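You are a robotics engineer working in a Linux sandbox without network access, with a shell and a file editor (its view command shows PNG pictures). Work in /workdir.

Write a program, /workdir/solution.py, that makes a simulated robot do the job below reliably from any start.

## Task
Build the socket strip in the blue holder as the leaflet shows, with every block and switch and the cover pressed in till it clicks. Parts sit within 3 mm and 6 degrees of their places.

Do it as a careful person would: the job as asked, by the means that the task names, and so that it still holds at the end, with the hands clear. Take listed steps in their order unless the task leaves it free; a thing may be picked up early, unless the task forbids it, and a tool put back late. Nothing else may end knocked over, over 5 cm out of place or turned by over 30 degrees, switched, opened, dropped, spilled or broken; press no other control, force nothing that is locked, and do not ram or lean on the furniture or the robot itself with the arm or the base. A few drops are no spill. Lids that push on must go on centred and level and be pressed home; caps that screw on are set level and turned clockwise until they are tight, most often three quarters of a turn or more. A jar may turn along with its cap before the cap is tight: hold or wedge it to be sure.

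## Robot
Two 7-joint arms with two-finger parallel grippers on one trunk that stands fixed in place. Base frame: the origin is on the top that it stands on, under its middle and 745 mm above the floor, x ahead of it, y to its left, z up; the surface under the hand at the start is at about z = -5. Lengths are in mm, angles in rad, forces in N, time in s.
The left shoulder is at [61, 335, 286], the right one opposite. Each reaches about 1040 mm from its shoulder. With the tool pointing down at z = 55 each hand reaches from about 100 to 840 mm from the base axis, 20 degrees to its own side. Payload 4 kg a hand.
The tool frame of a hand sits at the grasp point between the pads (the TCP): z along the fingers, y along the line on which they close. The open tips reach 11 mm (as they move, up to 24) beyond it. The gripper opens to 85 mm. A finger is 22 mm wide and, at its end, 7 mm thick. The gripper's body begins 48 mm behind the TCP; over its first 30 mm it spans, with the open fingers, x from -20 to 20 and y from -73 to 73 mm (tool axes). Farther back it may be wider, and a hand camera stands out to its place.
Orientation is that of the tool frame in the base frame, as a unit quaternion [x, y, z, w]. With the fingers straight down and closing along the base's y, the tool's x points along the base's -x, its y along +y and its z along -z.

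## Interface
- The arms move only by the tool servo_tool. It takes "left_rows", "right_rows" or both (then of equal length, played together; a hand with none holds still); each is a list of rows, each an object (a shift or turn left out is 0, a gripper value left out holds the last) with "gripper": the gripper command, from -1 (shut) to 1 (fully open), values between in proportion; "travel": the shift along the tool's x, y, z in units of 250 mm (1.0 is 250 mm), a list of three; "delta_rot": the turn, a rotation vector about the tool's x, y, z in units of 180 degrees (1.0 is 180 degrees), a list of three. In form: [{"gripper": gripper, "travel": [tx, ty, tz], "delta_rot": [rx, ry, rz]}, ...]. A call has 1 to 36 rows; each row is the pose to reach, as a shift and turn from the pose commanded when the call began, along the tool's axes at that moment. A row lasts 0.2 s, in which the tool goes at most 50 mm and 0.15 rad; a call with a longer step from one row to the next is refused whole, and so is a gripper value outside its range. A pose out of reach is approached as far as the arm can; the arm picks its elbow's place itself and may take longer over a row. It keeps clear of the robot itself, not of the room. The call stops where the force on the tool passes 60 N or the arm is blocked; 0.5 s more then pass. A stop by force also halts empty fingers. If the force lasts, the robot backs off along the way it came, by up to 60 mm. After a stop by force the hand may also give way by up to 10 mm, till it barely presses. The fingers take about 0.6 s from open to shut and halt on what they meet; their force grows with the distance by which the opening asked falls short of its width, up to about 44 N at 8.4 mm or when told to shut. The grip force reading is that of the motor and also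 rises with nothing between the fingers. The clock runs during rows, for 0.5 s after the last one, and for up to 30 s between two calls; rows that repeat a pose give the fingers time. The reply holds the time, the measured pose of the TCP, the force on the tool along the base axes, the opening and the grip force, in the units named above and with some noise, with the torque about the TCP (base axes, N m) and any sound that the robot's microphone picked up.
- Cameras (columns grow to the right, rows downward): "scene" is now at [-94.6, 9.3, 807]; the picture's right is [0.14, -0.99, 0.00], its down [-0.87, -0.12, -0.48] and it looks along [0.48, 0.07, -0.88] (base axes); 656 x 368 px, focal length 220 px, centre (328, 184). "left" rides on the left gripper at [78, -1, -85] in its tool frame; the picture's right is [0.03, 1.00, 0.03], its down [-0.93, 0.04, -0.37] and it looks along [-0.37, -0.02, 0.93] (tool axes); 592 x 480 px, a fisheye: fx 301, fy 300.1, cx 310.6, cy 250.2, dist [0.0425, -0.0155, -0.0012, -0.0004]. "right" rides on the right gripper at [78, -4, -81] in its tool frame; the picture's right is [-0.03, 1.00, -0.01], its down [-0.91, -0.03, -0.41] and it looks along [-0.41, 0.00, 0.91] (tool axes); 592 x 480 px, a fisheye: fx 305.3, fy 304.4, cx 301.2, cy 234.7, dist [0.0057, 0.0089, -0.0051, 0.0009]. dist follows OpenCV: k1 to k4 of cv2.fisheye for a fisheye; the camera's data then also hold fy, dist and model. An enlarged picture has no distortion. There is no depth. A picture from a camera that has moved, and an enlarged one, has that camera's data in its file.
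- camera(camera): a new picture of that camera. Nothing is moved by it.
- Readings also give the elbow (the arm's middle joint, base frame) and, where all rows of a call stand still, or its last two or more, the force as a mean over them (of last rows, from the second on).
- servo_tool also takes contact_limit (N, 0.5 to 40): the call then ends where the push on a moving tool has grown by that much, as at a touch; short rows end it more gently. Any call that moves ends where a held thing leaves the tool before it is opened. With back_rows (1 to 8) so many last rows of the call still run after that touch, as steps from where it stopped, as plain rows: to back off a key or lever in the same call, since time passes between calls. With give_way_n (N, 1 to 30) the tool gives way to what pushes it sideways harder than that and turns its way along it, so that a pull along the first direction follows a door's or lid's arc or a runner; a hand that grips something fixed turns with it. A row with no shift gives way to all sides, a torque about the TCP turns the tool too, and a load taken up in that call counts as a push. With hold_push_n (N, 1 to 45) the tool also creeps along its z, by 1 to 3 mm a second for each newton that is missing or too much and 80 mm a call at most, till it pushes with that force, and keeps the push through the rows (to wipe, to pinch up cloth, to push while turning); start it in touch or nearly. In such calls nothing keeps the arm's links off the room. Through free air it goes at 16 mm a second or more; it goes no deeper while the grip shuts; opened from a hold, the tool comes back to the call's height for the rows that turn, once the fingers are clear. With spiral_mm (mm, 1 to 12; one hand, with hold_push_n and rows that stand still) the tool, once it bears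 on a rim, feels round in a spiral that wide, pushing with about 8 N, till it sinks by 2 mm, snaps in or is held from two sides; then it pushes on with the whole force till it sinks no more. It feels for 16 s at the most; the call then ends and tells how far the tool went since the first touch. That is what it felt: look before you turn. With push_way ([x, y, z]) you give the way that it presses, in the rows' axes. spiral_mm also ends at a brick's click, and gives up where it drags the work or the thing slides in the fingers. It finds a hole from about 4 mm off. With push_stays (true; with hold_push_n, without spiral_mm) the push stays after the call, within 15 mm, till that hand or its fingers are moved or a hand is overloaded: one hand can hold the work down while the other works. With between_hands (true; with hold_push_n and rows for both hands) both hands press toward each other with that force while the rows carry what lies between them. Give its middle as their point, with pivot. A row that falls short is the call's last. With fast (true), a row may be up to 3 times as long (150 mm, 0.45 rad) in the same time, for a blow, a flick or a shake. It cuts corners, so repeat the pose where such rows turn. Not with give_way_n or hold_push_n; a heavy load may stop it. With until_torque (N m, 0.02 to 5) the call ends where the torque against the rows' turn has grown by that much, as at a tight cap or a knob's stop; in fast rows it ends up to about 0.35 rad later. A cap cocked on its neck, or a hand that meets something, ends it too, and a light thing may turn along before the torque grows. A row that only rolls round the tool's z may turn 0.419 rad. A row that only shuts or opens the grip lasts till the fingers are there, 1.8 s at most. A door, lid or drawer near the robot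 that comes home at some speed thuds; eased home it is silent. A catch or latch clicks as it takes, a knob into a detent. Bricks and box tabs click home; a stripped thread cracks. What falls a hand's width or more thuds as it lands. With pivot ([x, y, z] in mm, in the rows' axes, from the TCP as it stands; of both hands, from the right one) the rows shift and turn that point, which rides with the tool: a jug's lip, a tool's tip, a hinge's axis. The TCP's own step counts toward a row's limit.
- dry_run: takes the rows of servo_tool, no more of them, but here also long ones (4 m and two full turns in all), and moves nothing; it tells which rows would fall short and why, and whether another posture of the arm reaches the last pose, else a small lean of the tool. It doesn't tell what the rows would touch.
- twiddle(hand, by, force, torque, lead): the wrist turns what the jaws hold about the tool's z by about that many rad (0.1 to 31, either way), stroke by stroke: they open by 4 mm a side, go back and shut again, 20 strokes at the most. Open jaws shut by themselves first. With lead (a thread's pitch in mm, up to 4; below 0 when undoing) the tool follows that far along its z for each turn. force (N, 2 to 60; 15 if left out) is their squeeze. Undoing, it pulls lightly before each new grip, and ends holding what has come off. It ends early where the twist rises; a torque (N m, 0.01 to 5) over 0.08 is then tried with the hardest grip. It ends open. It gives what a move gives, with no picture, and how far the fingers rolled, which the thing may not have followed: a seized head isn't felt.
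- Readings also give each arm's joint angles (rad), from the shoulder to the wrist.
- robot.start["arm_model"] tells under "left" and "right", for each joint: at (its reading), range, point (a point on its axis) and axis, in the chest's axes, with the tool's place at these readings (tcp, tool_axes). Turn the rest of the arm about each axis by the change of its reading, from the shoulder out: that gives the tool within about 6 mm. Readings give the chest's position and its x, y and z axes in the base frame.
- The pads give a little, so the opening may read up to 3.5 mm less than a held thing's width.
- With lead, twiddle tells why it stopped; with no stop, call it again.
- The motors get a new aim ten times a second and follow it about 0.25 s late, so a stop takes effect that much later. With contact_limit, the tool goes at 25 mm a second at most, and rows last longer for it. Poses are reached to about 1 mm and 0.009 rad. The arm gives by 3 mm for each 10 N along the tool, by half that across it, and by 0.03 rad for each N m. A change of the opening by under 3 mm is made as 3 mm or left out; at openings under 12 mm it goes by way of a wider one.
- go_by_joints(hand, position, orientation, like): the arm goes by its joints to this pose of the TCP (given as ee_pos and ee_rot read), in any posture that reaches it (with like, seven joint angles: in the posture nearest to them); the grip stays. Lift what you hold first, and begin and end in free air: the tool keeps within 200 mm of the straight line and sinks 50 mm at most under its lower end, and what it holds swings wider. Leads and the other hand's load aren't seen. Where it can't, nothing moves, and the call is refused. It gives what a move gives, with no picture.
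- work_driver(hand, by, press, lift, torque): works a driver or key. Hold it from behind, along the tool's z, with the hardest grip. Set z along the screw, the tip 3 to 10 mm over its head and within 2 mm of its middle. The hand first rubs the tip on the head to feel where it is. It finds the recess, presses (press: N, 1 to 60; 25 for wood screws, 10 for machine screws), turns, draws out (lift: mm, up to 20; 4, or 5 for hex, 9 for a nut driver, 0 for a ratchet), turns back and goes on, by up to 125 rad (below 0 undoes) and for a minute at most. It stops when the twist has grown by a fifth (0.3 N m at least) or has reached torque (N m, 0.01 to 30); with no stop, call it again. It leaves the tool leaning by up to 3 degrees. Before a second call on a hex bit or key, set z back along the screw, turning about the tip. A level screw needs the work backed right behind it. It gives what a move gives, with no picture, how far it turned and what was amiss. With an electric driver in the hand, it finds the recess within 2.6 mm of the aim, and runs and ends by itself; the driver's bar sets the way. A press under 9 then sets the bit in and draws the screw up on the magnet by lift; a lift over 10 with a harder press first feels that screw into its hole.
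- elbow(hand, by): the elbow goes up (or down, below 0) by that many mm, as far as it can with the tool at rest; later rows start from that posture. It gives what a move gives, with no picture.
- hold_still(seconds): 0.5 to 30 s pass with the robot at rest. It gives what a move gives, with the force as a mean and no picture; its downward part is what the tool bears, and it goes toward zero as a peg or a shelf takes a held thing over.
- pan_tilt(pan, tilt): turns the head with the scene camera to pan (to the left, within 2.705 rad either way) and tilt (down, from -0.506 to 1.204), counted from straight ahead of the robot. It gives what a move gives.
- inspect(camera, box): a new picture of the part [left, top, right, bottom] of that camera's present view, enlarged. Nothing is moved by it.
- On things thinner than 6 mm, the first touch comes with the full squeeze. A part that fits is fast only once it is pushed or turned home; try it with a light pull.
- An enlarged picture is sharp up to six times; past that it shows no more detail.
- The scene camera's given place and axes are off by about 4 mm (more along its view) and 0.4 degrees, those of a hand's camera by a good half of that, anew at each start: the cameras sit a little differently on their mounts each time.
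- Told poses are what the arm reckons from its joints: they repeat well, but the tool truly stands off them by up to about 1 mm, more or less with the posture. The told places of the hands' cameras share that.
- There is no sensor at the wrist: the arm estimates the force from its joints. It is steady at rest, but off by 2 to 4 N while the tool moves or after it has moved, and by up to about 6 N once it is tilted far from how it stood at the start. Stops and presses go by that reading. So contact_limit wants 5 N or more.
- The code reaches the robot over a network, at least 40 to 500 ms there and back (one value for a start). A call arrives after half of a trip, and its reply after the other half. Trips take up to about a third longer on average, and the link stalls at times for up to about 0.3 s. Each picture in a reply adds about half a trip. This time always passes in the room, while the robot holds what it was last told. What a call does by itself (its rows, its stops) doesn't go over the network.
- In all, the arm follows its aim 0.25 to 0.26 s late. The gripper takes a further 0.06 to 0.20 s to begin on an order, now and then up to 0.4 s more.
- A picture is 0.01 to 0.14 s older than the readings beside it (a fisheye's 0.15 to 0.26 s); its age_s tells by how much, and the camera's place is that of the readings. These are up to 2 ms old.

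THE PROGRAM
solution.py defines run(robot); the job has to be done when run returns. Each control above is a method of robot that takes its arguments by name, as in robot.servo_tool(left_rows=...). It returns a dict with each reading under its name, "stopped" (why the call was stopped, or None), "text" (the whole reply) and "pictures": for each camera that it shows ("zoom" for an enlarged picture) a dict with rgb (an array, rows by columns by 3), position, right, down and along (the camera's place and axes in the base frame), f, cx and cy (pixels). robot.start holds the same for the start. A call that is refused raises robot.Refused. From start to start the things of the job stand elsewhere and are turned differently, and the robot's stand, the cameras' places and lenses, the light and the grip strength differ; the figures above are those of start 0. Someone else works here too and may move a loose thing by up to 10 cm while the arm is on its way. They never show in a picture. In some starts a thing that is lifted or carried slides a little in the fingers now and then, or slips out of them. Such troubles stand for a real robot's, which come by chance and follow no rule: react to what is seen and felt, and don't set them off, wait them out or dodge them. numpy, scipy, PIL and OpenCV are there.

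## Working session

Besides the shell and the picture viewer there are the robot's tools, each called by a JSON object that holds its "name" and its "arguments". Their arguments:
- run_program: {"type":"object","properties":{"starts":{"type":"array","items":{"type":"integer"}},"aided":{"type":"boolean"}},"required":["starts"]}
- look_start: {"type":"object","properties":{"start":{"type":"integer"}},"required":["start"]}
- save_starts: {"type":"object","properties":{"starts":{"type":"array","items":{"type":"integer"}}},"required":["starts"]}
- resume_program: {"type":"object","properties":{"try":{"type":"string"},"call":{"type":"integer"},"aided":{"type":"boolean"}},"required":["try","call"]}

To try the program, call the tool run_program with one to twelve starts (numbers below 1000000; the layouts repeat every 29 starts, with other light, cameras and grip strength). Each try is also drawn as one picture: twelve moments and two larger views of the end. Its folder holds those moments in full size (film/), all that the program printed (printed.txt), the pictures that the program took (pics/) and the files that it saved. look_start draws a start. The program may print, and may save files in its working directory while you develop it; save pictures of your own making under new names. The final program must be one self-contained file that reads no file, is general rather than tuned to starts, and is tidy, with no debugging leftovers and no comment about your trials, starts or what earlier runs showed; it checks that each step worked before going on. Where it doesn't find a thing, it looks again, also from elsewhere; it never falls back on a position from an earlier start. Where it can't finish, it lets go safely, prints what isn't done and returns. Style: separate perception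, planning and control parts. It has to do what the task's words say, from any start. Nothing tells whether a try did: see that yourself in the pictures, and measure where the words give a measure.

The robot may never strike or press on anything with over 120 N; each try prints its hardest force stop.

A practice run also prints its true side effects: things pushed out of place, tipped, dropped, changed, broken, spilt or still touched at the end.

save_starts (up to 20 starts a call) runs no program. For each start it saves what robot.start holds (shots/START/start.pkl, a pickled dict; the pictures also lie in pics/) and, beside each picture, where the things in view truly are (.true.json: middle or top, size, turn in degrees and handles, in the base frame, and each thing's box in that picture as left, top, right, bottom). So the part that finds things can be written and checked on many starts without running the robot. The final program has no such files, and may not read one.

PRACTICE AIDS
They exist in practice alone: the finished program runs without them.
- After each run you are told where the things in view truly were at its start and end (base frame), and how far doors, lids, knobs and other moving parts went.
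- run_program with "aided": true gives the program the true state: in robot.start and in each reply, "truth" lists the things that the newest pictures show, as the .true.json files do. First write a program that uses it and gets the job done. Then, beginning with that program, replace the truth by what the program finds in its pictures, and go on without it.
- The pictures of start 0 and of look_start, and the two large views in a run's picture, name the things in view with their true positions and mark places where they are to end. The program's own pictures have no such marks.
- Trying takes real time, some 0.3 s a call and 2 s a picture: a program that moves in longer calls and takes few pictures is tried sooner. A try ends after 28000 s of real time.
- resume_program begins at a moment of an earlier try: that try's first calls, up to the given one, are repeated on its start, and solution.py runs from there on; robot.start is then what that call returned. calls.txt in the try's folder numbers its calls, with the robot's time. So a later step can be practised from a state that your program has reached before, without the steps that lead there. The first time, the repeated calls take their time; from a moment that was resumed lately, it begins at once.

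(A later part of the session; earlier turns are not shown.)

```bash
cd /workdir && cat src/60_arm.py && cat src/35_search.py
```

```text
# ======================================================================
# Control: one arm
# ======================================================================

TOUCH_FORCE, MOST_HELD_PUSH = 10.0, 45.0
NUDGE, LIGHT_PRESS, FAIR_PRESS, PRESS_IN_GRIP, FIRM_PRESS = 12, 16, 24, 38, 52
PRESS_STAGES = (8, 12, 16, 20, 24, 28, 33, 39, 45, 52)
GIVE_PER_NEWTON, MOST_GIVE, MOST_SLIDE = 0.3, 45.0, 2.5


class Setback(Exception):
    """A step did not work out."""


class Arm:
    """Moves one arm and keeps track of its commanded pose (aim) and of its readings."""

    def __init__(self, robot, side):
        self.robot, self.side, self.chain = robot, side, Chain(side)
        self.clicked, self.calibrated, self.bumps, self.grey = False, False, 0, PLAIN_GREY
        self.note(robot.start)
        self.aim = self.tool
        self.optics = robot.camera(camera=side)["pictures"][side]
        self.mount = self.told_mount = self.tool.inverse() @ Lens.told_pose(self.optics)

    def note(self, reply):
        position, rotation, joints, opening = (
            reply[f"{self.side}_{name}"] for name in ("ee_pos", "ee_rot", "joint angles", "width"))
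        self.tool = Pose(position, Rotation.from_quat(rotation).as_matrix())
        self.q, self.opening = np.array(joints) * self.chain.signs, np.clip(opening, 0, FULL_OPENING + 0.5)
        self.force = reply[f"{self.side}_wrist_force"]  #dbg
        self.clicked |= any(sound in str(reply.get("heard")) for sound in ("snap", "click"))

    def play(self, poses, **options):
        """Runs one row to each pose."""
        for first in range(0, len(poses), 36):
            batch = poses[first:first + 36]
            steps = [self.aim.inverse() @ pose for pose in batch]
            rows = [{"travel": (step.p / 250).tolist(), "delta_rot": (rotvec_of(step.R) / np.pi).tolist()}
                    for step in steps]
            reply = self.robot.servo_tool(**{f"{self.side}_rows": rows}, **options)
            self.conclude(reply, batch[-1])

    def conclude(self, reply, aim):
        self.note(reply)
        self.aim = aim
        if reply["stopped"] or "out of reach" in reply["text"]:
            self.aim = self.tool
            raise Setback(f"the {self.side} arm fell short: {reply['stopped'] or 'out of reach'}")

    def move(self, *poses, pace=18.0, **options):
        """Goes in straight lines through these poses, pace mm a row."""
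        rows = []
        for a, b in zip((self.aim, *poses), poses):
            distance, angle = a.gap(b)
            steps = int(max(distance / pace, angle / 0.08)) + 1
            rows += [a.towards(b, (k + 1) / steps) for k in range(steps)]
        self.play(rows, **options)

    def feel(self, pose):
        """Goes to a pose slowly; a touch on the way is a setback."""
        self.move(pose, pace=5.0, contact_limit=TOUCH_FORCE)

    def settle(self):
        """Takes out what the arm misses its aim by."""
        pose = self.aim
        for _ in range(3):
            if np.greater(self.tool.gap(pose), (0.5, 0.004)).any():
                self.aim = pose.towards(self.tool, 0.8)
                self.play([pose, pose])

    def push(self, most, deepest):
        """Presses straight down, harder and harder up to a force or till it clicks, and tells how low the tool got.

        The arm bends aside under load, which would wedge a block, so each stage takes that out; the last one rocks.
        The push also ends where the fingertips slide off or sink too deep."""
        self.clicked, spot = False, self.aim(FINGERTIPS)
        with suppress(Setback):
            for force in PRESS_STAGES:
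                miss = spot - self.tool(FINGERTIPS)
                if self.clicked or force > most or np.hypot(*miss[:2]) > MOST_SLIDE or miss[2] > deepest:
                    break
                aim = self.aim.moved(miss * (0.8, 0.8, 0))
                if force > MOST_HELD_PUSH:
                    aim = aim.raised((MOST_HELD_PUSH - force) * GIVE_PER_NEWTON)
                    self.play([aim] * 3 + [aim.moved(way(3 * EX)) for way in yaws(30)] + [aim] * 2)
                else:
                    self.play([aim] * 5, hold_push_n=force, push_way=(-aim.R[2]).tolist())
                log('push', force, self.tool.p, self.force, self.clicked, (spot - self.tool(FINGERTIPS))[:2])  #dbg
        self.aim = lowest = self.tool
        with suppress(Setback):
            self.move(lowest.raised(MOST_GIVE), pace=8.0)
        self.aim = self.tool
        return lowest

    def grope(self, force):
        """Feels round with what the hand holds till that sinks into a hole, and then pushes it on."""
        with suppress(Setback):
            self.play([self.aim] * 2, hold_push_n=force, spiral_mm=4.5, push_way=(-self.aim.R[2]).tolist())
        self.aim = self.tool

    def ease(self):
        """Takes the load off what the hand holds, so that it does not jump when it is let go."""
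        for _ in range(3):
            with suppress(Setback):
                if self.tool.gap(self.aim)[0] > 0.6:
                    self.move(self.tool)

    def is_caught(self):
        """Whether the hand holds a thing that sits in a hole: barely lifted, it does not follow to any side."""
        if self.is_empty():
            return False
        self.ease()
        start, height, reached = self.aim, self.tool.p[2], []
        for _ in range(15):
            if self.tool.p[2] < height + 0.7:
                self.move(self.aim.raised(1))
        for pose in [self.aim.moved(way(4 * EX)) for way in yaws(90)] + [start]:
            self.move(pose, pace=2.0)
            reached.append(self.tool.p[:2])
        log('caught', np.ptp(reached, axis=0))  #dbg
        return np.ptp(reached, axis=0).max() < 4.5

    def travel(self, q, splits=2):
        """Goes into a posture by the joints, in shorter stages where the robot refuses the whole way."""
        pose = self.chain.tool(q)
        try:
            reply = self.robot.go_by_joints(hand=self.side, position=pose.p.tolist(),
                                            orientation=Rotation.from_matrix(pose.R).as_quat().tolist(),
                                            like=(q * self.chain.signs).tolist())
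            self.bumps += any(word in str(reply["stopped"]) for word in ("force", "blocked"))
            self.conclude(reply, pose)
        except self.robot.Refused:
            log('refusal', self.side, self.q, q, self.tool.p, pose.p)  #dbg
            if not splits:
                return self.move(pose)
            self.travel((self.q + q) / 2, splits - 1)
            self.travel(q, splits - 1)

    def grip(self, opening):
        rows = [{"gripper": float(2 * min(opening, FULL_OPENING) / FULL_OPENING - 1)}]
        self.note(self.robot.servo_tool(**{f"{self.side}_rows": rows}))

    def is_empty(self):
        return self.opening < 0.9

    def holds(self, width):
        return not self.is_empty() and width - 3.5 < self.opening < width + 1.5

    def picture(self, box):
        self.note(self.robot.hold_still(seconds=0.5))
        picture = self.robot.inspect(camera=self.side, box=[int(edge) for edge in box])["pictures"]["zoom"]
        self.tool = Lens.told_pose(picture) @ self.told_mount.inverse()
        fingers = [finger.grown(0.7).placed(self.tool) for finger in finger_boxes(self.opening)]
        view = View(picture, self.side, self.tool, self.mount, self.grey)
        return view.block([*fingers, *self.chain.stand(self.q), *MAST])

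    def look(self, spots, radius):
        """An enlarged view round each of the spots that the camera takes in."""
        lens, views = Lens(self.optics, self.tool @ self.mount), []
        for spot in spots:
            if lens.within(lens.project(spot), 10):
                half = np.clip(lens.f[0] * radius / np.linalg.norm(spot - lens.camera.p), 50, 150)
                middle = np.clip(lens.project(spot), half, lens.size - half)
                views.append(self.picture([*(middle - half), *(middle + half)]))
        return views

    def calibrate(self):
        """Corrects the camera's place on the hand by its view of the open fingers."""
        self.grip(FULL_OPENING)
        pixels = Lens(self.optics, self.mount).project(pad_edges(FULL_OPENING).points * [1.5, 1.15, 1.3])
        error, share = camera_error(self.picture([*pixels.min(0) - 5, *pixels.max(0) + 5]), self.opening)
        log('cal', self.side, error, share)  #dbg
        if share > 0.5:
            self.mount, self.calibrated = self.mount.nudged(error), True


# ======================================================================
# Perception: finding things
# ======================================================================

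TABLE_LOW, TABLE_HIGH = np.array([-40, -620]), np.array([680, 780])
NOMINAL_TABLE_Z = -5.0
LEAST_LIKENESS, GOOD_LIKENESS = 0.42, 0.5


def table_places(step, z, low=TABLE_LOW, high=TABLE_HIGH):
    return grid(np.arange(low[0], high[0], step), np.arange(low[1], high[1], step), [z])[:, :, 0]


def table_grey(views):
    """The colour that some views give to the table between the arms."""
    places = table_places(8, NOMINAL_TABLE_Z, (40, -250), (280, 250))
    colours = [view.sample(view.project(places))[view.shows(places)] for view in views]
    return np.median(np.vstack([PLAIN_GREY, *colours]), 0) + 1


def wall_evidence(view, places, span):
    """For each place 1 where a view turns greener within span rows and else stays alike, -1 where it shows the floor."""
    colours, seen = np.log(view.sample(view.project(places)) + 5), view.shows(places)
    red, green, blue = np.moveaxis(colours[span:] - colours[:-span], -1, 0)
    alike = seen[:-span] & (np.abs(green) < 0.5) & (np.abs(red - blue) < 0.18)
    greener = cv2.erode(np.clip((green - np.maximum(red, blue)) / 0.05 - 0.5, 0, 1) * alike, np.ones((3, 2)))
    return (greener - (colours[span:, :, 0] > colours[span:, :, 2] + 0.8)) * seen[span:]


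def find_wall(views):
    """The frame on the line where the table meets the green wall behind it, with x into the wall; or None."""
    lines = []
    for rest in yaws(1, 160):
        places = rest(grid(range(300, 1000, 6), range(-900, 901, 20), [NOMINAL_TABLE_Z])[:, :, 0])
        lengths = 20 * sum(wall_evidence(view, places, 6).sum(1) for view in views)
        lines.append((lengths.max(), rest.moved(places[lengths.argmax()].mean(0))))
    length, wall = max(lines, key=lambda line: line[0])
    log('wall', length, wall.p, np.degrees(heading(wall.R[:, 0])), max(l for l, p in lines if p.gap(wall)[0] > 120))  #dbg
    return wall if length > 300 else None


def yaws(step, span=360, rest=Pose()):
    """A pose turned about the vertical in steps of some degrees."""
    return [rest.turned(EZ * angle) for angle in np.radians(np.arange(-span / 2, span / 2, step))]


def sharpest(views, point, count):
    showing = [view for view in views if view.shows(point[None], 15 * view.density(point))[0]]
    return sorted(showing, key=lambda view: -view.density(point))[:count]


def paint_cover(views, paint, places):
    """For each place the share of a paint (given by its number) in the views that show the place."""
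    seen = np.array([view.shows(places) for view in views])
    shares = np.array([view.read(view.paints, paint, places) for view in views])
    return ((shares * seen).sum(0) / (seen.sum(0) + 0.5)).astype(np.float32)


def paint_peaks(views, shape, z, count):
    """The few poses at the height z in which the paints on top of a long, flat thing fit best."""
    step, margin = 4.0, 60
    places = table_places(step, z)
    (rows, columns), covers, peaks = places.shape[:2], {}, []
    for paint in set(shape.dabs[:, 6]):
        cover = paint_cover(views, paint, places + EZ * shape.dabs[0, 2])
        expanses = cv2.morphologyEx(cv2.GaussianBlur(cover, (0, 0), 1.5), cv2.MORPH_OPEN, disc(13))
        covers[paint] = np.pad(cv2.GaussianBlur(cover, (0, 0), 0.6) - expanses, margin)
    for rest in yaws(2):
        corners = np.round(rest(shape.dabs[:, :3])[:, :2] / step).astype(int) + margin
        score = sum(covers[paint][i:i + rows, j:j + columns] for (i, j), paint in zip(corners, shape.dabs[:, 6]))
        for _ in range(count):
            i, j = np.unravel_index(score.argmax(), score.shape)
            peaks.append((score[i, j], rest.moved(places[i, j])))
            score[max(i - 4, 0):i + 5, max(j - 4, 0):j + 5] = 0
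    chosen = []
    for _, pose in sorted(peaks, key=lambda peak: -peak[0]):
        if len(chosen) < count and all(np.greater(pose.gap(other), (16, 0.2)).any() for other in chosen):
            chosen.append(pose)
    return chosen


class Template:
    """Some edges and the dabs of a shape in each of several rests (poses over the origin)."""

    def __init__(self, shape, rests):
        edges = shape.edges[::len(shape.edges) // 120 + 1]
        self.count = len(rests)
        self.edges = Edges.join(edges.placed(rest) for rest in rests)
        self.dabs = np.concatenate([np.hstack([rest(shape.dabs[:, :3]), shape.dabs[:, 3:6] @ rest.R.T, shape.dabs[:, 6:]])
                                    for rest in rests])

    def scores(self, views, places, slack):
        """How well each rest fits the views at each of some places that lie close together."""
        middle, sums, counts = places.mean(0), np.zeros((2, self.count, len(places))), np.zeros((2, self.count, 1))
        for view in views:
            eye, maps = view.camera.p - middle, view.evidence(slack * view.f[0] / view.camera.p[2])
            angles = np.round(heading(view.trace(self.edges, Pose(middle))[1].T) * DIRECTIONS / np.pi) % DIRECTIONS
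            cues = [(self.edges.points, self.edges.facing(eye), len(PAINTS) + angles),
                    (self.dabs[:, :3], self.dabs[:, 3:6] @ unit(eye) > 0.25, self.dabs[:, 6])]
            for k, (points, facing, channels) in enumerate(cues):
                shown = facing & view.shows(points + middle, 15)
                owners = np.repeat(np.eye(self.count, dtype=np.float32), len(shown) // self.count, 1)[:, shown]
                sums[k] += owners @ view.sweep(maps, channels[shown], points[shown], places)
                counts[k] += owners.sum(1, keepdims=True)
        return (sums / (counts + [[[40]], [[2]]])).mean(0)


def rough_poses(views, shape, rests, places, slack):
    """For each patch of the places the best placement of a shape, the best first."""
    template, found = Template(shape, rests), []
    while len(places):
        close = np.abs(places - places[0] - 30 * EX).max(1) < 36
        patch, places = places[close], places[~close]
        scores = template.scores(sharpest(views, patch.mean(0), 4), patch, slack)
        rest, place = np.unravel_index(scores.argmax(), scores.shape)
        found.append((scores.max(), rests[rest].moved(patch[place])))
    return [pose for _, pose in sorted(found, key=lambda entry: -entry[0])]


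def fit_level(views, shape, pose, reaches, rise=0.0):
    """Refines the pose of a thing that rests on a level top."""
    shift, swivel = 2 * reaches[0], 2 * reaches[0] / np.linalg.norm(shape.half)

    def posed(x):
        return pose.turned(EZ * x[3]).moved(x[:3])

    x, share = fit_edges(views, lambda i, x: (shape.edges_in(views[i], posed(x)), posed(x)),
                         lambda i, x, points: posed(x)(points), (shift, shift, rise, swivel), reaches)
    return posed(x), share


def fit_free(views, shape, pose, reaches):
    """Refines the pose of a thing that may lie at any angle."""
    radii = np.sqrt(shape.half @ shape.half - shape.half ** 2)
    return fit_pose(views, shape, pose, reaches[0] / np.array([1, 1, 1, *radii]), reaches)[0]


def outline_match(views, shape, pose, reach=0.6):
    """From 0 to 1, how many of the edges that a shape should show in a pose are there."""
    seen = [(view, shape.edges_in(view, pose)) for view in views]
    hits = [match_edges(view, edges, pose, reach)[2] for view, edges in seen if len(edges)]
    return np.concatenate([np.zeros(len(shape.edges) // 20), *hits]).mean()


def paint_match(views, shape, pose):
    """The paints of the dabs that a shape should show in a pose, and how much of each is there."""
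    seen = [(view, shape.dabs_in(view, pose)) for view in views]
    return np.hstack([np.zeros((2, 0))] + [(dabs[:, 6], view.read(view.paints, dabs[:, 6], pose(dabs[:, :3])))
                                           for view, dabs in seen])


def likeness(views, shape, pose):
    """From 0 to 1, how well both the outline and the colours in the views agree with a pose."""
    return outline_match(views, shape, pose) * (0.2 + 0.8 * np.mean([0.5, *paint_match(views, shape, pose)[1]]))


def best_fit(views, shape, poses, reaches):
    """The likeness and pose of the best among some rough poses, after each is refined."""
    fits = [(-1.0, None)]
    for pose in poses:
        chosen = sharpest(views, pose.p, 5)
        pose = fit_level(chosen, shape, pose, reaches)[0]
        fits.append((likeness(chosen, shape, pose), pose))
    return max(fits, key=lambda fit: fit[0])


def find_flat(views, shape, z, count=6):
    """Likeness and pose of a long, flat thing whose origin is at the height z."""
    return best_fit(views, shape, paint_peaks(views, shape, z, count), (8, 6, 4, 3, 2, 1.5))


def rough_base(views):
    """Likeness, pose and scale of the base in its blue holder."""
    return max(((*find_flat(views, base_shape().at_scale(scale), NOMINAL_TABLE_Z - TABLE_Z * scale, 2), scale)
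                for scale in (0.9, 0.94, 0.98, 1.02, 1.06, 1.1)), key=lambda fit: fit[0])


def find_leaflet(views, base, wall, table_z):
    """Likeness and pose of the leaflet that stands between the base and the wall."""
    shape, rests = leaflet_shape(), yaws(3, 72, Pose(R=wall.R @ turn(EY * (LEAFLET_LEAN - QUARTER))))
    places = table_places(9, table_z).reshape(-1, 3)
    places = places[Box.between((120, -400, -99), (450, 400, 99)).placed(Pose(base.p, wall.R)).distance(places) < 0]
    return best_fit(views, shape, rough_poses(views, shape, rests, places, 6)[:6], (12, 8, 5, 3, 2))


def block_rests(shape):
    """Every way in which a block can rest on the table at the origin, in steps of 15 degrees."""
    faces = [(Pose(), 180), (Pose().turned(EY * QUARTER), 360), (Pose().turned(EX * QUARTER), 360)]
    if shape.half[0] == shape.half[1]:
        faces.pop()
    return [rest for face, span in faces for rest in yaws(15, span, face.raised(np.abs(face.R[2]) @ shape.half))]


def bare_cover(views, places):
    """For each place on the table 1 where a view shows it bare, 0 where none does, a half where none shows it."""
    seen = np.array([view.shows(places) for view in views])
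    bare = np.array([view.read(view.bare, 0, places) for view in views])
    return np.where(seen.any(0), (bare * seen).max(0), 0.5)


def standing_free(views, shape, pose):
    """The share of the table close round a block that is bare."""
    up = np.abs(pose.R[2]) > 0.7
    ring = shape.body.grown(np.where(up, -99, 7)).placed(pose).surface(5)
    ring = ring[shape.body.placed(pose).distance(ring) > 6]
    return bare_cover(views, ring - EZ * shape.half[up]).mean()


def island_map(views, places):
    """Which of the places (4 mm apart) have something small on them, with bare table round it."""
    bare = bare_cover(views, places).astype(np.float32)
    rings = [disc(radius) - np.pad(disc(radius - 1), 1) for radius in (6, 7, 9)]
    free = np.max([cv2.filter2D(bare, -1, ring / ring.sum()) for ring in rings], 0)
    covered = np.max([(1 - view.read(view.bare, 0, places)) * view.shows(places) for view in views], 0)
    return (free > 0.6) & (cv2.blur(covered, (7, 7)) > 0.5)


def block_sightings(views, shape, paint, places, islands):
    """Likeness and pose for each of the places that may show a certain block."""
    cover = paint_cover(views, list(PAINTS).index(paint), places + EZ * 1.5 * shape.half.min())
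    likely = places[islands & (cv2.dilate(cover, disc(5)) > 0.15)]
    fits = [best_fit(views, shape, [pose], (4, 3, 2, 1.5))
            for pose in rough_poses(views, shape, block_rests(shape), likely, 3)
            if standing_free(views, shape, pose) > 0.55]
    return [(score * standing_free(views, shape, pose), pose) for score, pose in fits]


def tumbles(shape, last):
    """Ways in which a fallen thing may lie, in groups that differ in their yaw; a long one keeps near its last heading."""
    if shape.long:
        return [yaws(2, 24, Pose(R=turn(EZ * heading(last.R[:, 0])) @ turn(EY * pitch) @ turn(EX * roll)))
                for pitch, roll in product((0, 0.04, -0.04), np.radians(range(-90, 90, 15)))]
    ups = unit(np.tan(Box(Pose(), (2, 2, 2)).surface(1) * np.pi / 8) + 1e-6 * EX)
    return [yaws(15, rest=Pose(R=swing(up, EZ))) for up in ups[ups @ (1, 0.01, 0) > 0]]


def is_credible(views, shape, pose):
    """Whether each paint of a shape shows; what is all black needs a close outline, as holes look like it too."""
    paints, shares = paint_match(views, shape, pose)
    if set(paints) <= {list(PAINTS).index("black")} and outline_match(views, shape, pose) < 0.74:
        return False
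    return all(np.mean([0.5, *shares[paints == paint]]) > 0.2 for paint in set(paints))


def stray_sightings(views, shape, last, places):
    """The poses, best first, in which a fallen thing seems to lie with its middle at one of some places."""
    if not shape.long:
        places = places[sum(paint_cover(views, paint, places) for paint in set(shape.dabs[:, 6])) > 0.5]
    fits = []
    for rests in tumbles(shape, last):
        for pose in rough_poses(views, shape, rests, places, 3)[:4]:
            pose = fit_free(views, shape, pose, CLOSE_REACHES)
            score = likeness(views, shape, pose)
            if score > GOOD_LIKENESS and is_credible(views, shape, pose):
                fits.append((score + 0.3 * mark_evidence(views, shape, pose, shape.marks), pose))
    log('strays', len(places), sorted([round(float(s[0]), 2) for s in fits])[::-1][:8])  #dbg
    return [pose for _, pose in sorted(fits, key=lambda fit: -fit[0])]


def mark_evidence(views, shape, pose, marks):
    """Above 0 if those of the marks that should be seen in this pose are there, below 0 if they are missing."""
    seen = [(view, shape.edges_in(view, pose, marks)) for view in views]
    hits = np.concatenate([[]] + [match_edges(view, edges, pose, 0.5)[2] for view, edges in seen if len(edges)])
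    return (hits - 0.3).sum() / (len(hits) + 10)


def sort_out_faces(views, shape, pose, trust):
    """The pose of a block after trying every way of laying it in the place where it was seen."""
    level, fits = pose.R[:, np.abs(pose.R[2]).argmin()], []
    foot = pose.p - EZ * (np.abs(pose.R[2]) @ shape.half)
    for tip, span in ((EX * 0, 180), (EX * np.pi, 180), (EY * QUARTER, 360), (EX * QUARTER, 360)):
        face = Pose(foot).turned(tip).turned(EZ * heading(level))
        for rest in yaws(90, span, face.raised(np.abs(face.R[2]) @ shape.half)):
            fit = fit_level(views, shape, rest, CLOSE_REACHES)[0]
            fit = min(fit, fit @ Pose(R=turn(EZ * np.pi)), key=lambda twin: twin.gap(pose)[1])
            score = likeness(views, shape, fit)
            merit = score + 0.5 * mark_evidence(views, shape, fit, shape.marks) + trust * (fit.gap(pose)[1] < 0.5)
            fits.append((merit, score, fit))
    log('faces', sorted([(round(float(m), 2), round(float(s), 2), round(np.degrees(f.gap(pose)[1]))) for m, s, f in fits])[::-1][:3])  #dbg
    return max(fits, key=lambda fit: fit[0])[2]


def fit_hold(views, shape, hold):
    """The tool's pose in the frame of a held part, which may have slid between the pads, or None."""
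    across, tool, fits = np.abs(hold.R[:, 1]), views[0].tool, []
    keep('hold', views, (shape, hold))  #dbg
    guesses = [(0.3, 0, 0, 0.1)] + [(2, shift, angle, 0.02 * (shift == angle))
                                    for shift, angle in product((0, 4, -4, 8, -8), (0, 0.2, -0.2))]
    for slack, shift, angle, bonus in guesses:
        spread = [*np.maximum(slack * (1 - across), 0.2), *(0.001 + across * slack / np.linalg.norm(shape.half))]
        start = tool @ Pose(EX * shift).turned(EY * angle * BLOCK_TOP / shape.half.max(), FINGERTIPS) @ hold.inverse()
        pose = fit_pose(views, shape, start, spread, CLOSE_REACHES[-2 if slack < 1 else 2:])[0]
        fits.append((outline_match(views, shape, pose, 0.3) + bonus, pose.inverse() @ tool))
    log('hold', [(round(float(s), 2), (h.inverse().p - hold.inverse().p).round(1).tolist(), round(float(np.degrees(rotvec_of(h.R.T @ hold.R)[1])), 1)) for s, h in [fits[0], max(fits[1:], key=lambda f: f[0])]])  #dbg
    score, hold = max(fits, key=lambda fit: fit[0])
    return hold if score > LEAST_LIKENESS else None
```

```bash
cd /workdir && cat src/20_kit.py && cat src/30_vision.py
```

```text
# ======================================================================
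# Models: the kit (nominal sizes in mm; its true scale is measured)
# ======================================================================

SWITCH_COLOURS = ("red", "yellow", "green", "blue")
POCKETS = ("mains", "fuse", "breaker", "lamp") + ("switch", "outlet") * 4 + ("charger",)
FOOTPRINTS = {"mains": (22, 30), "fuse": (12, 28), "breaker": (18, 18), "lamp": (12, 12),
              "switch": (15, 24), "outlet": (38, 32), "charger": (20, 24)}
BODY_PAINTS = {"mains": "black", "fuse": "brown", "breaker": "grey", "lamp": "orange",
               "switch": "black", "outlet": "cream", "charger": "purple"}
KEY_PAINTS = {**BODY_PAINTS, "breaker": "red", "outlet": "white"}
KNOBS = {"breaker": (5, 5, 2.7), "switch": (6.5, 10.9, 2.7)}
BLOCK_TOP, CHAMFER, POCKET_WALL = 17.0, 1.1, 4.6
RAIL_HALF, COVER_HALF, RACK_HALF = (130, 1, 10), (182.8, 29.1, 16.5), (144.8, 34.1, 6.1)
DECK_HALF, HOLDER_HALF = (179.7, 26.05), (204.7, 40.8)
SLOT_Y, RACK_SLOT_Y, RACK_RAIL_Z = 22.2, 17.1, 7.5

# Heights in the base's frame, whose origin is the middle of its deck.
RIM_Z, FLOOR_Z, LIP_Z, HOLDER_Z, TABLE_Z = 1.41, -10.4, -10.4, -9.06, -18.3

LEAFLET_HALF_WIDTH, LEAFLET_HEIGHT, LEAFLET_LEAN = 213.5, 302.0, np.radians(30)
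LEAFLET_SWITCH_SPOTS = [(45, y, 0) for y in (-95, -118, -141.5, -165)]

# Hue (degrees) with its tolerance, range of saturation, range of brightness against the table's.
PAINTS = {"red": (357, 13, 0.3, 1, 0.5, 9), "yellow": (54, 10, 0.35, 1, 0.6, 9),
          "green": (137, 18, 0.3, 1, 0.4, 9), "blue": (222, 18, 0.3, 1, 0.4, 9),
          "purple": (265, 13, 0.25, 1, 0.4, 9), "orange": (20, 13, 0.33, 1, 0.9, 9),
          "brown": (11, 17, 0.18, 1, 0.25, 1.2), "wood": (32, 13, 0.3, 1, 0.5, 9),
          "brass": (50, 12, 0.6, 1, 0.1, 9), "wall": (120, 35, 0.09, 1, 0, 9),
          "cream": (52, 30, 0.09, 0.4, 0.6, 9), "black": (0, 180, 0, 0.25, 0, 0.65),
          "grey": (0, 180, 0, 0.13, 0.55, 1.8), "white": (0, 180, 0, 0.24, 1.2, 9)}


class Shape:
    """What a thing looks like (edges, marks, dabs of paint) and the room it takes (solids, body first).

    A dab is a point, the normal of its face and the name of a paint."""

    def __init__(self, solids, edges, dabs=(), marks=(), scale=1.0):
        self.nominal = solids, edges, dabs, marks
        self.solids = [box.scaled(scale) for box in solids]
        self.body, self.half = self.solids[0], self.solids[0].half
        self.long, self.slender = self.half[0] > 40, self.half[0] < 0.4 * self.half[2]
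        self.marks = Edges.join([Edges(), *marks]).placed(Pose(), scale)
        self.edges = Edges.join([*edges, *marks]).placed(Pose(), scale)
        self.dabs = np.array([[*np.multiply(point, scale), *normal, list(PAINTS).index(paint)]
                              for point, normal, paint in dabs]).reshape(-1, 7)

    def at_scale(self, scale):
        return Shape(*self.nominal, scale)

    def spots(self):
        """The places to look at: the middle of a block, and several along a long thing."""
        return np.outer((-1, -0.45, 0.45, 1) if self.long else [0], EX * self.half[0])

    def offsets(self):
        """How far from its middle a hand may take or press the thing."""
        return (0, 30, -30, 60, -60, 90, -90) if self.long else (0,)

    def in_sight(self, view, pose, points):
        seen, eye = view.shows(pose(points)), pose.local(view.camera.p)
        for box in self.solids:
            seen &= ~box.grown(-np.minimum(CHAMFER, box.half / 2)).hides(eye, points)
        return seen

    def edges_in(self, view, pose, edges=None):
        edges = self.edges if edges is None else edges
        return edges[edges.facing(pose.local(view.camera.p)) & self.in_sight(view, pose, edges.points)]

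    def dabs_in(self, view, pose):
        points, normals = self.dabs[:, :3], self.dabs[:, 3:6]
        facing = (unit(pose.local(view.camera.p) - points) * normals).sum(1) > 0.25
        return self.dabs[facing & self.in_sight(view, pose, points)]


def pocket_middles():
    pitches = np.array([FOOTPRINTS[kind][0] + POCKET_WALL for kind in POCKETS])
    return np.cumsum(pitches) - pitches / 2 - pitches.sum() / 2


def pocket_outlines(z, margin):
    return [Edges.rectangle((x, 0, z), np.array(FOOTPRINTS[kind]) / 2 + margin, 3, bright=1)
            for x, kind in zip(pocket_middles(), POCKETS)]


def upright_edges(half, step):
    return [Edges.line(np.multiply(half, (x, y, -1)), np.multiply(half, (x, y, 1)), step, (EX * x, EY * y))
            for x, y in product((1, -1), repeat=2)]


def rocker_edges():
    """The outline of a switch's rocker, which dips in its middle."""
    edges = [Edges.rim(BLOCK_TOP, (5.6, 10), 2, (0, 0))]
    for x, y in product((1, -1), repeat=2):
        corner = (5.6 * x, 10 * y, BLOCK_TOP + 2.4)
        edges += [Edges.line(corner, (5.6 * x, 0, BLOCK_TOP + 1.4), 2, (EZ, EX * x)),
                  Edges.line(corner, (0, *corner[1:]), 2, (EZ, EY * y))]
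    return edges


def block_marks(kind, half):
    """The details that tell a block's top from its foot."""
    top = EZ * BLOCK_TOP
    marks = {
        "mains": [Edges.circle(top + EY * y, radius, bright) for y in (4.4, -4.4)
                  for radius, bright in ((5.3, 1), (1.4, -1))],
        "fuse": [Edges.rectangle(top, (0.75, 8), 1.5, bright=1)],
        "breaker": [Edges.circle(top + EZ * 2.6, 4.9, raised=True)],
        "lamp": [Edges.circle(top + EZ * 1.3, 3.7, raised=True)],
        "switch": [Edges.rim(4, half[:2], 3, (0, 0))],
        "outlet": [Edges.circle(top + EY * y, 2.6, bright=1) for y in (9.9, -9.9)],
        "charger": [Edges.rectangle(top + EX * x, (1.6, 4.5), 1.5, bright=1) for x in (4.2, -4.2)],
    }[kind]
    contact = Edges.rectangle((0, 0, 0), (3, 5.5), 1.5)
    return marks + [contact.placed(Pose((0, side * half[1], -3.5), turn(-EX * side * QUARTER)))
                    for side in (1, -1) if kind != "lamp"]


def block_dabs(kind, colour, half):
    dabs = []
    for axis, side in product(range(3), (1, -1)):
        normal = np.eye(3)[axis] * side
        for a, b in product((-0.55, 0.55), repeat=2):
            point = np.insert([a, b], axis, side) * half
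            paint = "white" if kind == "outlet" and normal[2] > 0 else BODY_PAINTS[kind]
            dabs.append((point, normal, colour if colour and point[2] > 4 else paint))
        if kind == "breaker":
            dabs += [(EZ * (BLOCK_TOP + 1.7) + normal * (3, 3, 1), normal, "red")] * 3
    return dabs


def block_shape(kind, colour):
    half = np.array([*np.divide(FOOTPRINTS[kind], 2), BLOCK_TOP])
    edges = upright_edges(half - EZ * CHAMFER, 2)
    for end in (-1, 1):
        edges += [Edges.rim(end * (BLOCK_TOP - CHAMFER), half[:2], 2, (0, end * QUARTER / 2)),
                  Edges.rim(end * BLOCK_TOP, half[:2] - CHAMFER, 2, (end * QUARTER / 2, end * QUARTER))]
    if kind == "switch":
        edges[-1:] = rocker_edges()
    solids = [Box(Pose(), half)] + ([Box(Pose(EZ * BLOCK_TOP), KNOBS[kind])] if kind in KNOBS else [])
    return Shape(solids, edges, block_dabs(kind, colour, half), block_marks(kind, half))


def base_shape():
    edges = pocket_outlines(0.3, 0.35) + pocket_outlines(RIM_Z, 1.45)
    edges += [Edges.rectangle(EZ * 0, DECK_HALF, 4, bright=-1), Edges.rectangle(EZ * HOLDER_Z, HOLDER_HALF, 2)]
    edges += [Edges.rectangle((0, y, -0.9), (130.7, 1.35), 6, bright=1) for y in (SLOT_Y, -SLOT_Y)]
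    dabs = [(point, EZ, "blue") for point in Edges.rectangle(EZ * HOLDER_Z, (198, 36.5), 25).points]
    solids = [Box(Pose(EZ * (TABLE_Z + top) / 2), (*half, (top - TABLE_Z) / 2))
              for half, top in ((DECK_HALF, 0), (HOLDER_HALF, HOLDER_Z))]
    return Shape(solids, edges, dabs)


def assembly_shape(members):
    """Several shapes, each with its pose, as one."""
    return Shape([box.placed(pose) for shape, pose in members for box in shape.solids],
                 [shape.edges.placed(pose) for shape, pose in members])


def cover_shape():
    *half, top = COVER_HALF
    edges = [Edges.rectangle(EZ * top, half, 3, bright=-1), Edges.rim(-top, half, 6, (0, -QUARTER))]
    dabs = [((x, y, top), EZ, "white") for x, y in product(pocket_middles(), (23, -23))]
    dabs += [((x, 0, top), EZ, "black") for x in pocket_middles()]
    return Shape([Box(Pose(), COVER_HALF)], edges, dabs, pocket_outlines(top, 0.7))


def rail_shape():
    *half, top = RAIL_HALF
    ends = [Edges.line((x, -0.7, top), (x, 0.7, top), 0.2) for x in (half[0], -half[0])]
    edges = [Edges.rim(top, half, 4, (0, QUARTER)), *upright_edges(RAIL_HALF, 2), *ends]
    dabs = [((x, side, z), EY * side, "brass") for x, side, z in product(np.linspace(-124, 124, 9), (1, -1), (7, -5))]
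    return Shape([Box(Pose(), RAIL_HALF)], edges, dabs)


def rack_shape():
    *half, top = RACK_HALF
    dabs = [((x, y, top), EZ, "wood") for x, y in product(np.linspace(-138, 138, 12), (28, -28))]
    edges = [Edges.rectangle(EZ * top, half, 4), Edges.rim(-top, half, 4, (0, -QUARTER))]
    return Shape([Box(Pose(), RACK_HALF)], edges, dabs)


def leaflet_shape():
    """Origin in the middle of its foot, x up the sheet, z out of its face."""
    w, h = LEAFLET_HALF_WIDTH, LEAFLET_HEIGHT
    edges = [Edges.rectangle((h / 2, 0, 0), (h / 2, w), 6)]
    edges += [Edges.line((x, -w + 9, 0), (x, w - 9, 0), 12) for x in (7, 95, 183.5, 272)]
    edges += [Edges.line((95, y, 0), (272, y, 0), 8) for y in (-204.5, -102, 0, 102, 204.5)]
    edges += [Edges.line((7, y, 0), (95, y, 0), 8) for y in (-204.5, -51, 102, 204.5)]
    prop = Box.between((0, -w, 0), (h * 0.85, w, 60)).placed(Pose().turned(-2 * LEAFLET_LEAN * EY, EX * h))
    dabs = [(point, EZ, "grey") for point in grid((15, 80, 170), np.linspace(-195, 195, 8), [0]).reshape(-1, 3)]
    return Shape([Box.between((0, -w, -40), (h, w, 0)), prop], edges, dabs)


# ======================================================================
# Perception: pictures and edge fitting
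# ======================================================================

DIRECTIONS = 8
PLAIN_GREY = np.full(3, 128.0)
CLOSE_REACHES = (5, 3.5, 2.5, 1.5, 1, 0.6)


class Lens:
    """A camera (x right, y down, z along) with the optics of a picture."""

    def __init__(self, picture, camera):
        self.camera = camera
        self.f = np.array([picture["f"], picture.get("fy", picture["f"])], float)
        self.centre = np.array([picture["cx"], picture["cy"]], float) - 0.5
        self.dist = picture.get("dist") if picture.get("model") == "fisheye" else None
        self.size = np.array(np.shape(picture["rgb"])[1::-1])

    @staticmethod
    def told_pose(picture):
        u, _, vt = np.linalg.svd(np.array([picture[k] for k in ("right", "down", "along")]).T)
        return Pose(picture["position"], u @ vt)

    def project(self, points):
        local = self.camera.local(points)
        if self.dist is None:
            return local[..., :2] / np.maximum(local[..., 2:], 1.0) * self.f + self.centre
        radius = np.linalg.norm(local[..., :2], axis=-1, keepdims=True) + 1e-9
        angle = np.arctan2(radius, local[..., 2:])
        bent = angle * (1 + sum(k * np.minimum(angle, 1.3) ** (2 * i + 2) for i, k in enumerate(self.dist)))
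        return local[..., :2] / radius * bent * self.f + self.centre

    def within(self, pixels, border):
        return ((pixels >= border) & (pixels <= self.size - 1 - border)).all(-1)

    def density(self, point):
        """Pixels to a millimetre at this point."""
        return self.f[0] / max(self.camera.local(point)[2], 1.0)


class View(Lens):
    """An undistorted picture, with the depths at which known boxes block it; grey is the table's colour to its camera."""

    def __init__(self, picture, side, tool, mount, grey=PLAIN_GREY):
        super().__init__(picture, tool @ mount)
        self.side, self.tool, self.grey = side, tool, grey
        self.rgb = np.asarray(picture["rgb"], np.uint8)
        self.depths = np.full(self.size[::-1] // 2 + 1, np.inf, np.float32)
        self.softened = {}

    def block(self, boxes):
        for box in boxes:
            corners = box.corners()
            if self.camera.local(corners)[:, 2].max() < 1:
                continue
            cells = np.clip(self.project(corners) / 2, 0, self.size // 2).astype(int)
            (left, top), (right, bottom) = cells.min(0), cells.max(0) + 1
            rays = (grid(range(left, right), range(top, bottom), [0.5])[:, :, 0] * 2 - [*self.centre, 0]) / [*self.f, 1]
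            patch = self.depths[top:bottom, left:right]
            np.minimum(patch, box.entry(self.camera.p, rays @ self.camera.R.T).T, out=patch)
        return self

    def behind(self, boxes):
        """A copy of the view that is also blocked by these boxes."""
        view = copy(self)
        view.depths = self.depths.copy()
        return view.block(boxes)

    def shows(self, points, border=2):
        pixels, depths = self.project(points), (points - self.camera.p) @ self.camera.R[:, 2]
        u, v = np.moveaxis(np.clip(pixels / 2 + 0.5, 0, self.size // 2).astype(int), -1, 0)
        return self.within(pixels, border) & (depths < self.depths[v, u])

    def sample(self, pixels):
        """The colours at a two-dimensional array of pixels."""
        return np.float32(cv2.remap(self.rgb, np.float32(pixels), None, cv2.INTER_LINEAR, borderMode=cv2.BORDER_REPLICATE))

    def tones(self):
        """Hue, saturation and brightness, with the table's grey nearby taken as neutral and as brightness 1."""
        rgb = cv2.GaussianBlur(np.float32(self.rgb), (0, 0), 0.7) + 1
        few = rgb[::4, ::4]
        lit, grey = few.max(-1) > 0.3 * np.percentile(few, 90), self.grey
        for tolerance in (0.08, 0.1):
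            neutral = lit & ((few / grey).min(-1) > (1 - tolerance) * (few / grey).max(-1))
            grey = np.median(few[neutral], 0) if neutral.mean() > 0.03 else grey
        level, light = (few / grey).mean(-1), 1.0
        for tolerance in (0.45, 0.25):
            weight = 1.0 * (neutral & (np.abs(np.log(level / light)) < tolerance))
            light = (cv2.GaussianBlur(level * weight, (0, 0), 12) + 0.02) / (cv2.GaussianBlur(weight, (0, 0), 12) + 0.02)
        balanced = rgb / grey / cv2.resize(light, self.size)[..., None]
        return cv2.split(cv2.cvtColor(balanced.astype(np.float32), cv2.COLOR_RGB2HSV))

    @cached_property
    def bare(self):
        """A stack of one map that is 255 where the bare table shows."""
        _, saturation, brightness = self.tones()
        fine, coarse = (cv2.GaussianBlur(brightness, (0, 0), sigma) for sigma in (1, 3))
        plain = (cv2.GaussianBlur(saturation, (0, 0), 1) < 0.15) & (fine > 0.5) & (fine < 1.35)
        plain &= np.abs(fine - coarse) < 0.05
        return cv2.morphologyEx(plain * np.uint8(255), cv2.MORPH_OPEN, disc(3))[None]

    def expanse(self, places):
        """Like bare, but only its largest patch and those at some places, which leaves out blank faces of things."""
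        unblocked = cv2.resize(np.isinf(self.depths).astype(np.uint8), self.size)
        labels = cv2.connectedComponents(self.bare[0] * unblocked)[1][None]
        largest = np.bincount(labels.ravel(), minlength=2)[1:].argmax() + 1
        return self.bare * unblocked * np.isin(labels, [largest, *self.read(255 * labels, 0, places[self.shows(places)])])

    @cached_property
    def paints(self):
        """For each paint a map of how much each pixel looks like it, from 0 to 255."""
        hue, saturation, brightness = self.tones()
        maps = []
        for middle, tolerance, dull, vivid, dark, light in PAINTS.values():
            excess = [(np.abs((hue - middle + 180) % 360 - 180) - tolerance) / 10,
                      (dull - saturation) / (0.6 * dull + 0.01), (saturation - vivid) / 0.12,
                      (dark - brightness) / 0.3, (brightness - light) / 0.3]
            maps.append(np.uint8(255 * np.prod([np.clip(1 - e, 0, 1) for e in excess], 0)))
        return np.array(maps)

    def slopes(self):
        """For each direction a map of how clearly an edge faces that way, from 0 to 255."""
        smooth = cv2.GaussianBlur(np.log(np.float32(self.rgb) + 40), (0, 0), 1.0)
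        dx, dy = (cv2.Sobel(smooth, -1, *order, scale=0.125) for order in ((1, 0), (0, 1)))
        xx, xy, yy = (dx * dx).sum(-1), (dx * dy).sum(-1), (dy * dy).sum(-1)
        for angle in np.float32(np.arange(DIRECTIONS) * np.pi / DIRECTIONS):
            across = xx * np.cos(angle) ** 2 + xy * np.sin(2 * angle) + yy * np.sin(angle) ** 2
            yield np.uint8(255 * (across / (xx + yy + 0.01 ** 2)) ** 4)

    def evidence(self, slack):
        """Paint and edge maps in one stack of half the size, softened so that they forgive a miss by slack pixels."""
        slack = max(1, int(round(slack)))
        if slack not in self.softened:
            maps = [*self.paints, *(cv2.dilate(slope, disc((slack + 1) // 2)) for slope in self.slopes())]
            self.softened = {slack: np.array([cv2.resize(cv2.GaussianBlur(m, (0, 0), 0.5 * slack), self.size // 2)
                                              for m in maps])}
        return self.softened[slack]

    def read(self, maps, channels, points):
        size = np.array(maps.shape[:0:-1])
        cells = np.clip((self.project(points) + 0.5) * (size / self.size), 0, size - 1).astype(int)
        return maps[np.asarray(channels, int), cells[..., 1], cells[..., 0]] / 255

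    def sweep(self, maps, channels, points, shifts):
        """What the maps hold at each of the points (rows) under each of the shifts (columns)."""
        rows, columns = maps.shape[1:]
        optics = np.vstack([np.column_stack([np.diag(self.f), self.centre + 0.5]) * columns / self.size[0], EZ])
        u, v, w = np.float32(optics @ self.camera.local(points).T)[..., None] + np.float32(
            optics @ (shifts @ self.camera.R).T)[:, None]
        cells = np.int32(np.clip(v / w, 0, rows - 1)) * columns + np.int32(np.clip(u / w, 0, columns - 1))
        return maps.take(cells + np.int32(channels)[:, None] * rows * columns) / np.float32(255)

    def trace(self, edges, pose):
        """Pixels and unit normals of a model's edges; the normals point to the brighter side."""
        pixels = self.project(pose(edges.points))
        along = unit(self.project(pose(edges.points + 0.5 * edges.tangents)) - pixels)
        normals = along[:, ::-1] * [1, -1]
        side = ((self.project(pose(edges.points + 0.5 * edges.bright)) - pixels) * normals).sum(1)
        return pixels, normals * np.where(side < 0, -1, 1)[:, None]


def disc(radius):
    return cv2.getStructuringElement(cv2.MORPH_ELLIPSE, (2 * radius + 1,) * 2)


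def match_edges(view, edges, pose, reach):
    """For each model point the sharp edge that crosses its normal within reach (mm):
    its pixel, the normal and a weight from 0 (none found) to 1."""
    pixels, normals = view.trace(edges, pose)
    span = max(2.0, reach * view.density(pose(edges.points.mean(0))))
    steps = np.arange(-int(span) - 5, int(span) + 6)
    line = pixels[:, None] + steps[None, :, None] * normals[:, None]
    sideways = (normals[:, ::-1] * [1, -1])[:, None]
    profile = sum(view.sample(line + k * sideways) for k in (-2, -1, 0, 1, 2)) / 5
    profile = np.log(profile + 40)
    slope = profile[:, 2:] - profile[:, :-2]
    sharp = slope[:, 3:-3] - (slope[:, :-6] + slope[:, 6:]) / 2
    slope = slope[:, 3:-3]
    strength = np.maximum((sharp * unit(slope)).sum(-1), 0)
    strength = np.minimum(strength, np.linalg.norm(slope, axis=-1))
    strength[edges.bright.any(1)[:, None] & (slope.sum(-1) < 0)] = 0
    before, here, after = strength[:, :-2], strength[:, 1:-1], strength[:, 2:]
    steps = steps[5:-5]
    clear = here ** 2 / (here ** 2 + 0.06 ** 2) * ((here >= before) & (here > after))
    rows = np.arange(len(pixels))
    best = (clear * here ** 0.25 * np.exp(-0.7 * (steps / span) ** 2)).argmax(1)
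    a, b, c = before[rows, best], here[rows, best], after[rows, best]
    offset = steps[best] + np.clip((a - c) / (2 * (a - 2 * b + c) - 1e-9), -0.5, 0.5)
    return pixels + offset[:, None] * normals, normals, clear[rows, best]


def fit_edges(views, model, place, spread, reaches):
    """Robust fit of a model to the edges in several views.

    model(i, x) gives the visible edges for view i with their pose, place(i, x, points) puts model
    points into the world. The parameters x have zero mean and this spread. Returns x and the share
    of the model's points that lie on an edge."""
    spread = np.maximum(np.array(spread, float), 1e-6)
    x, share = np.zeros(len(spread)), 0.0
    for reach in reaches:
        matches = []
        for i, view in enumerate(views):
            edges, pose = model(i, x)
            if len(edges):
                moved = Edges(edges.rows.copy())
                moved.points[:] = pose.local(place(i, x, edges.points))
                density = view.density(pose(edges.points.mean(0)))
                matches.append((i, edges.points, max(0.7, 0.25 * reach * density),
                                *match_edges(view, moved, pose, reach)))
        if not matches:
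            return x, 0.0

        def misses(at):
            return np.concatenate([((views[i].project(place(i, at, points)) - found) * normals).sum(1) / slack
                                   for i, points, slack, found, normals, _ in matches])

        clear = np.concatenate([match[-1] for match in matches])
        miss = misses(x)
        slopes = np.stack([(misses(x + 0.01 * step) - miss) / 0.01 for step in np.diag(spread)], 1)
        change = np.zeros(len(x))
        for loosen in (4, 2, 1, 1, 1):
            weight = clear / (1 + ((miss + slopes @ change) / loosen) ** 2) ** 2
            weighted = slopes.T * weight
            change = -np.linalg.solve(weighted @ slopes + np.eye(len(x)), weighted @ miss + x / spread)
        x = x + change * spread
        share = float(np.mean(clear * (np.abs(misses(x)) < 1.5)))
    return x, share


def fit_pose(views, shape, pose, spread, reaches):
    """Refines the pose of a shape; the spread is along and about the shape's own axes."""
    def model(i, x):
        return shape.edges_in(views[i], pose.nudged(x)), pose.nudged(x)

    x, share = fit_edges(views, model, lambda i, x, points: pose.nudged(x)(points), spread, reaches)
    return pose.nudged(x), share


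def as_seen(frame, error, points):
    """Where points seem to be to a camera on a frame that truly stands off by an error."""
    return frame(frame.nudged(error).local(points))


def camera_error(view, opening):
    """How far a hand's camera truly stands from where it is told to be, from its view of the fingers."""
    edges = pad_edges(opening)
    edges = edges[view.within(view.project(view.tool(edges.points)), 20)]
    return fit_edges([view], lambda i, x: (edges, view.tool),
                     lambda i, x, points: as_seen(view.camera, x, view.tool(points)),
                     [2.5] * 3 + [0.0045] * 3, (7, 5, 3.5, 2.5, 1.5, 0.8, 0.5))
```

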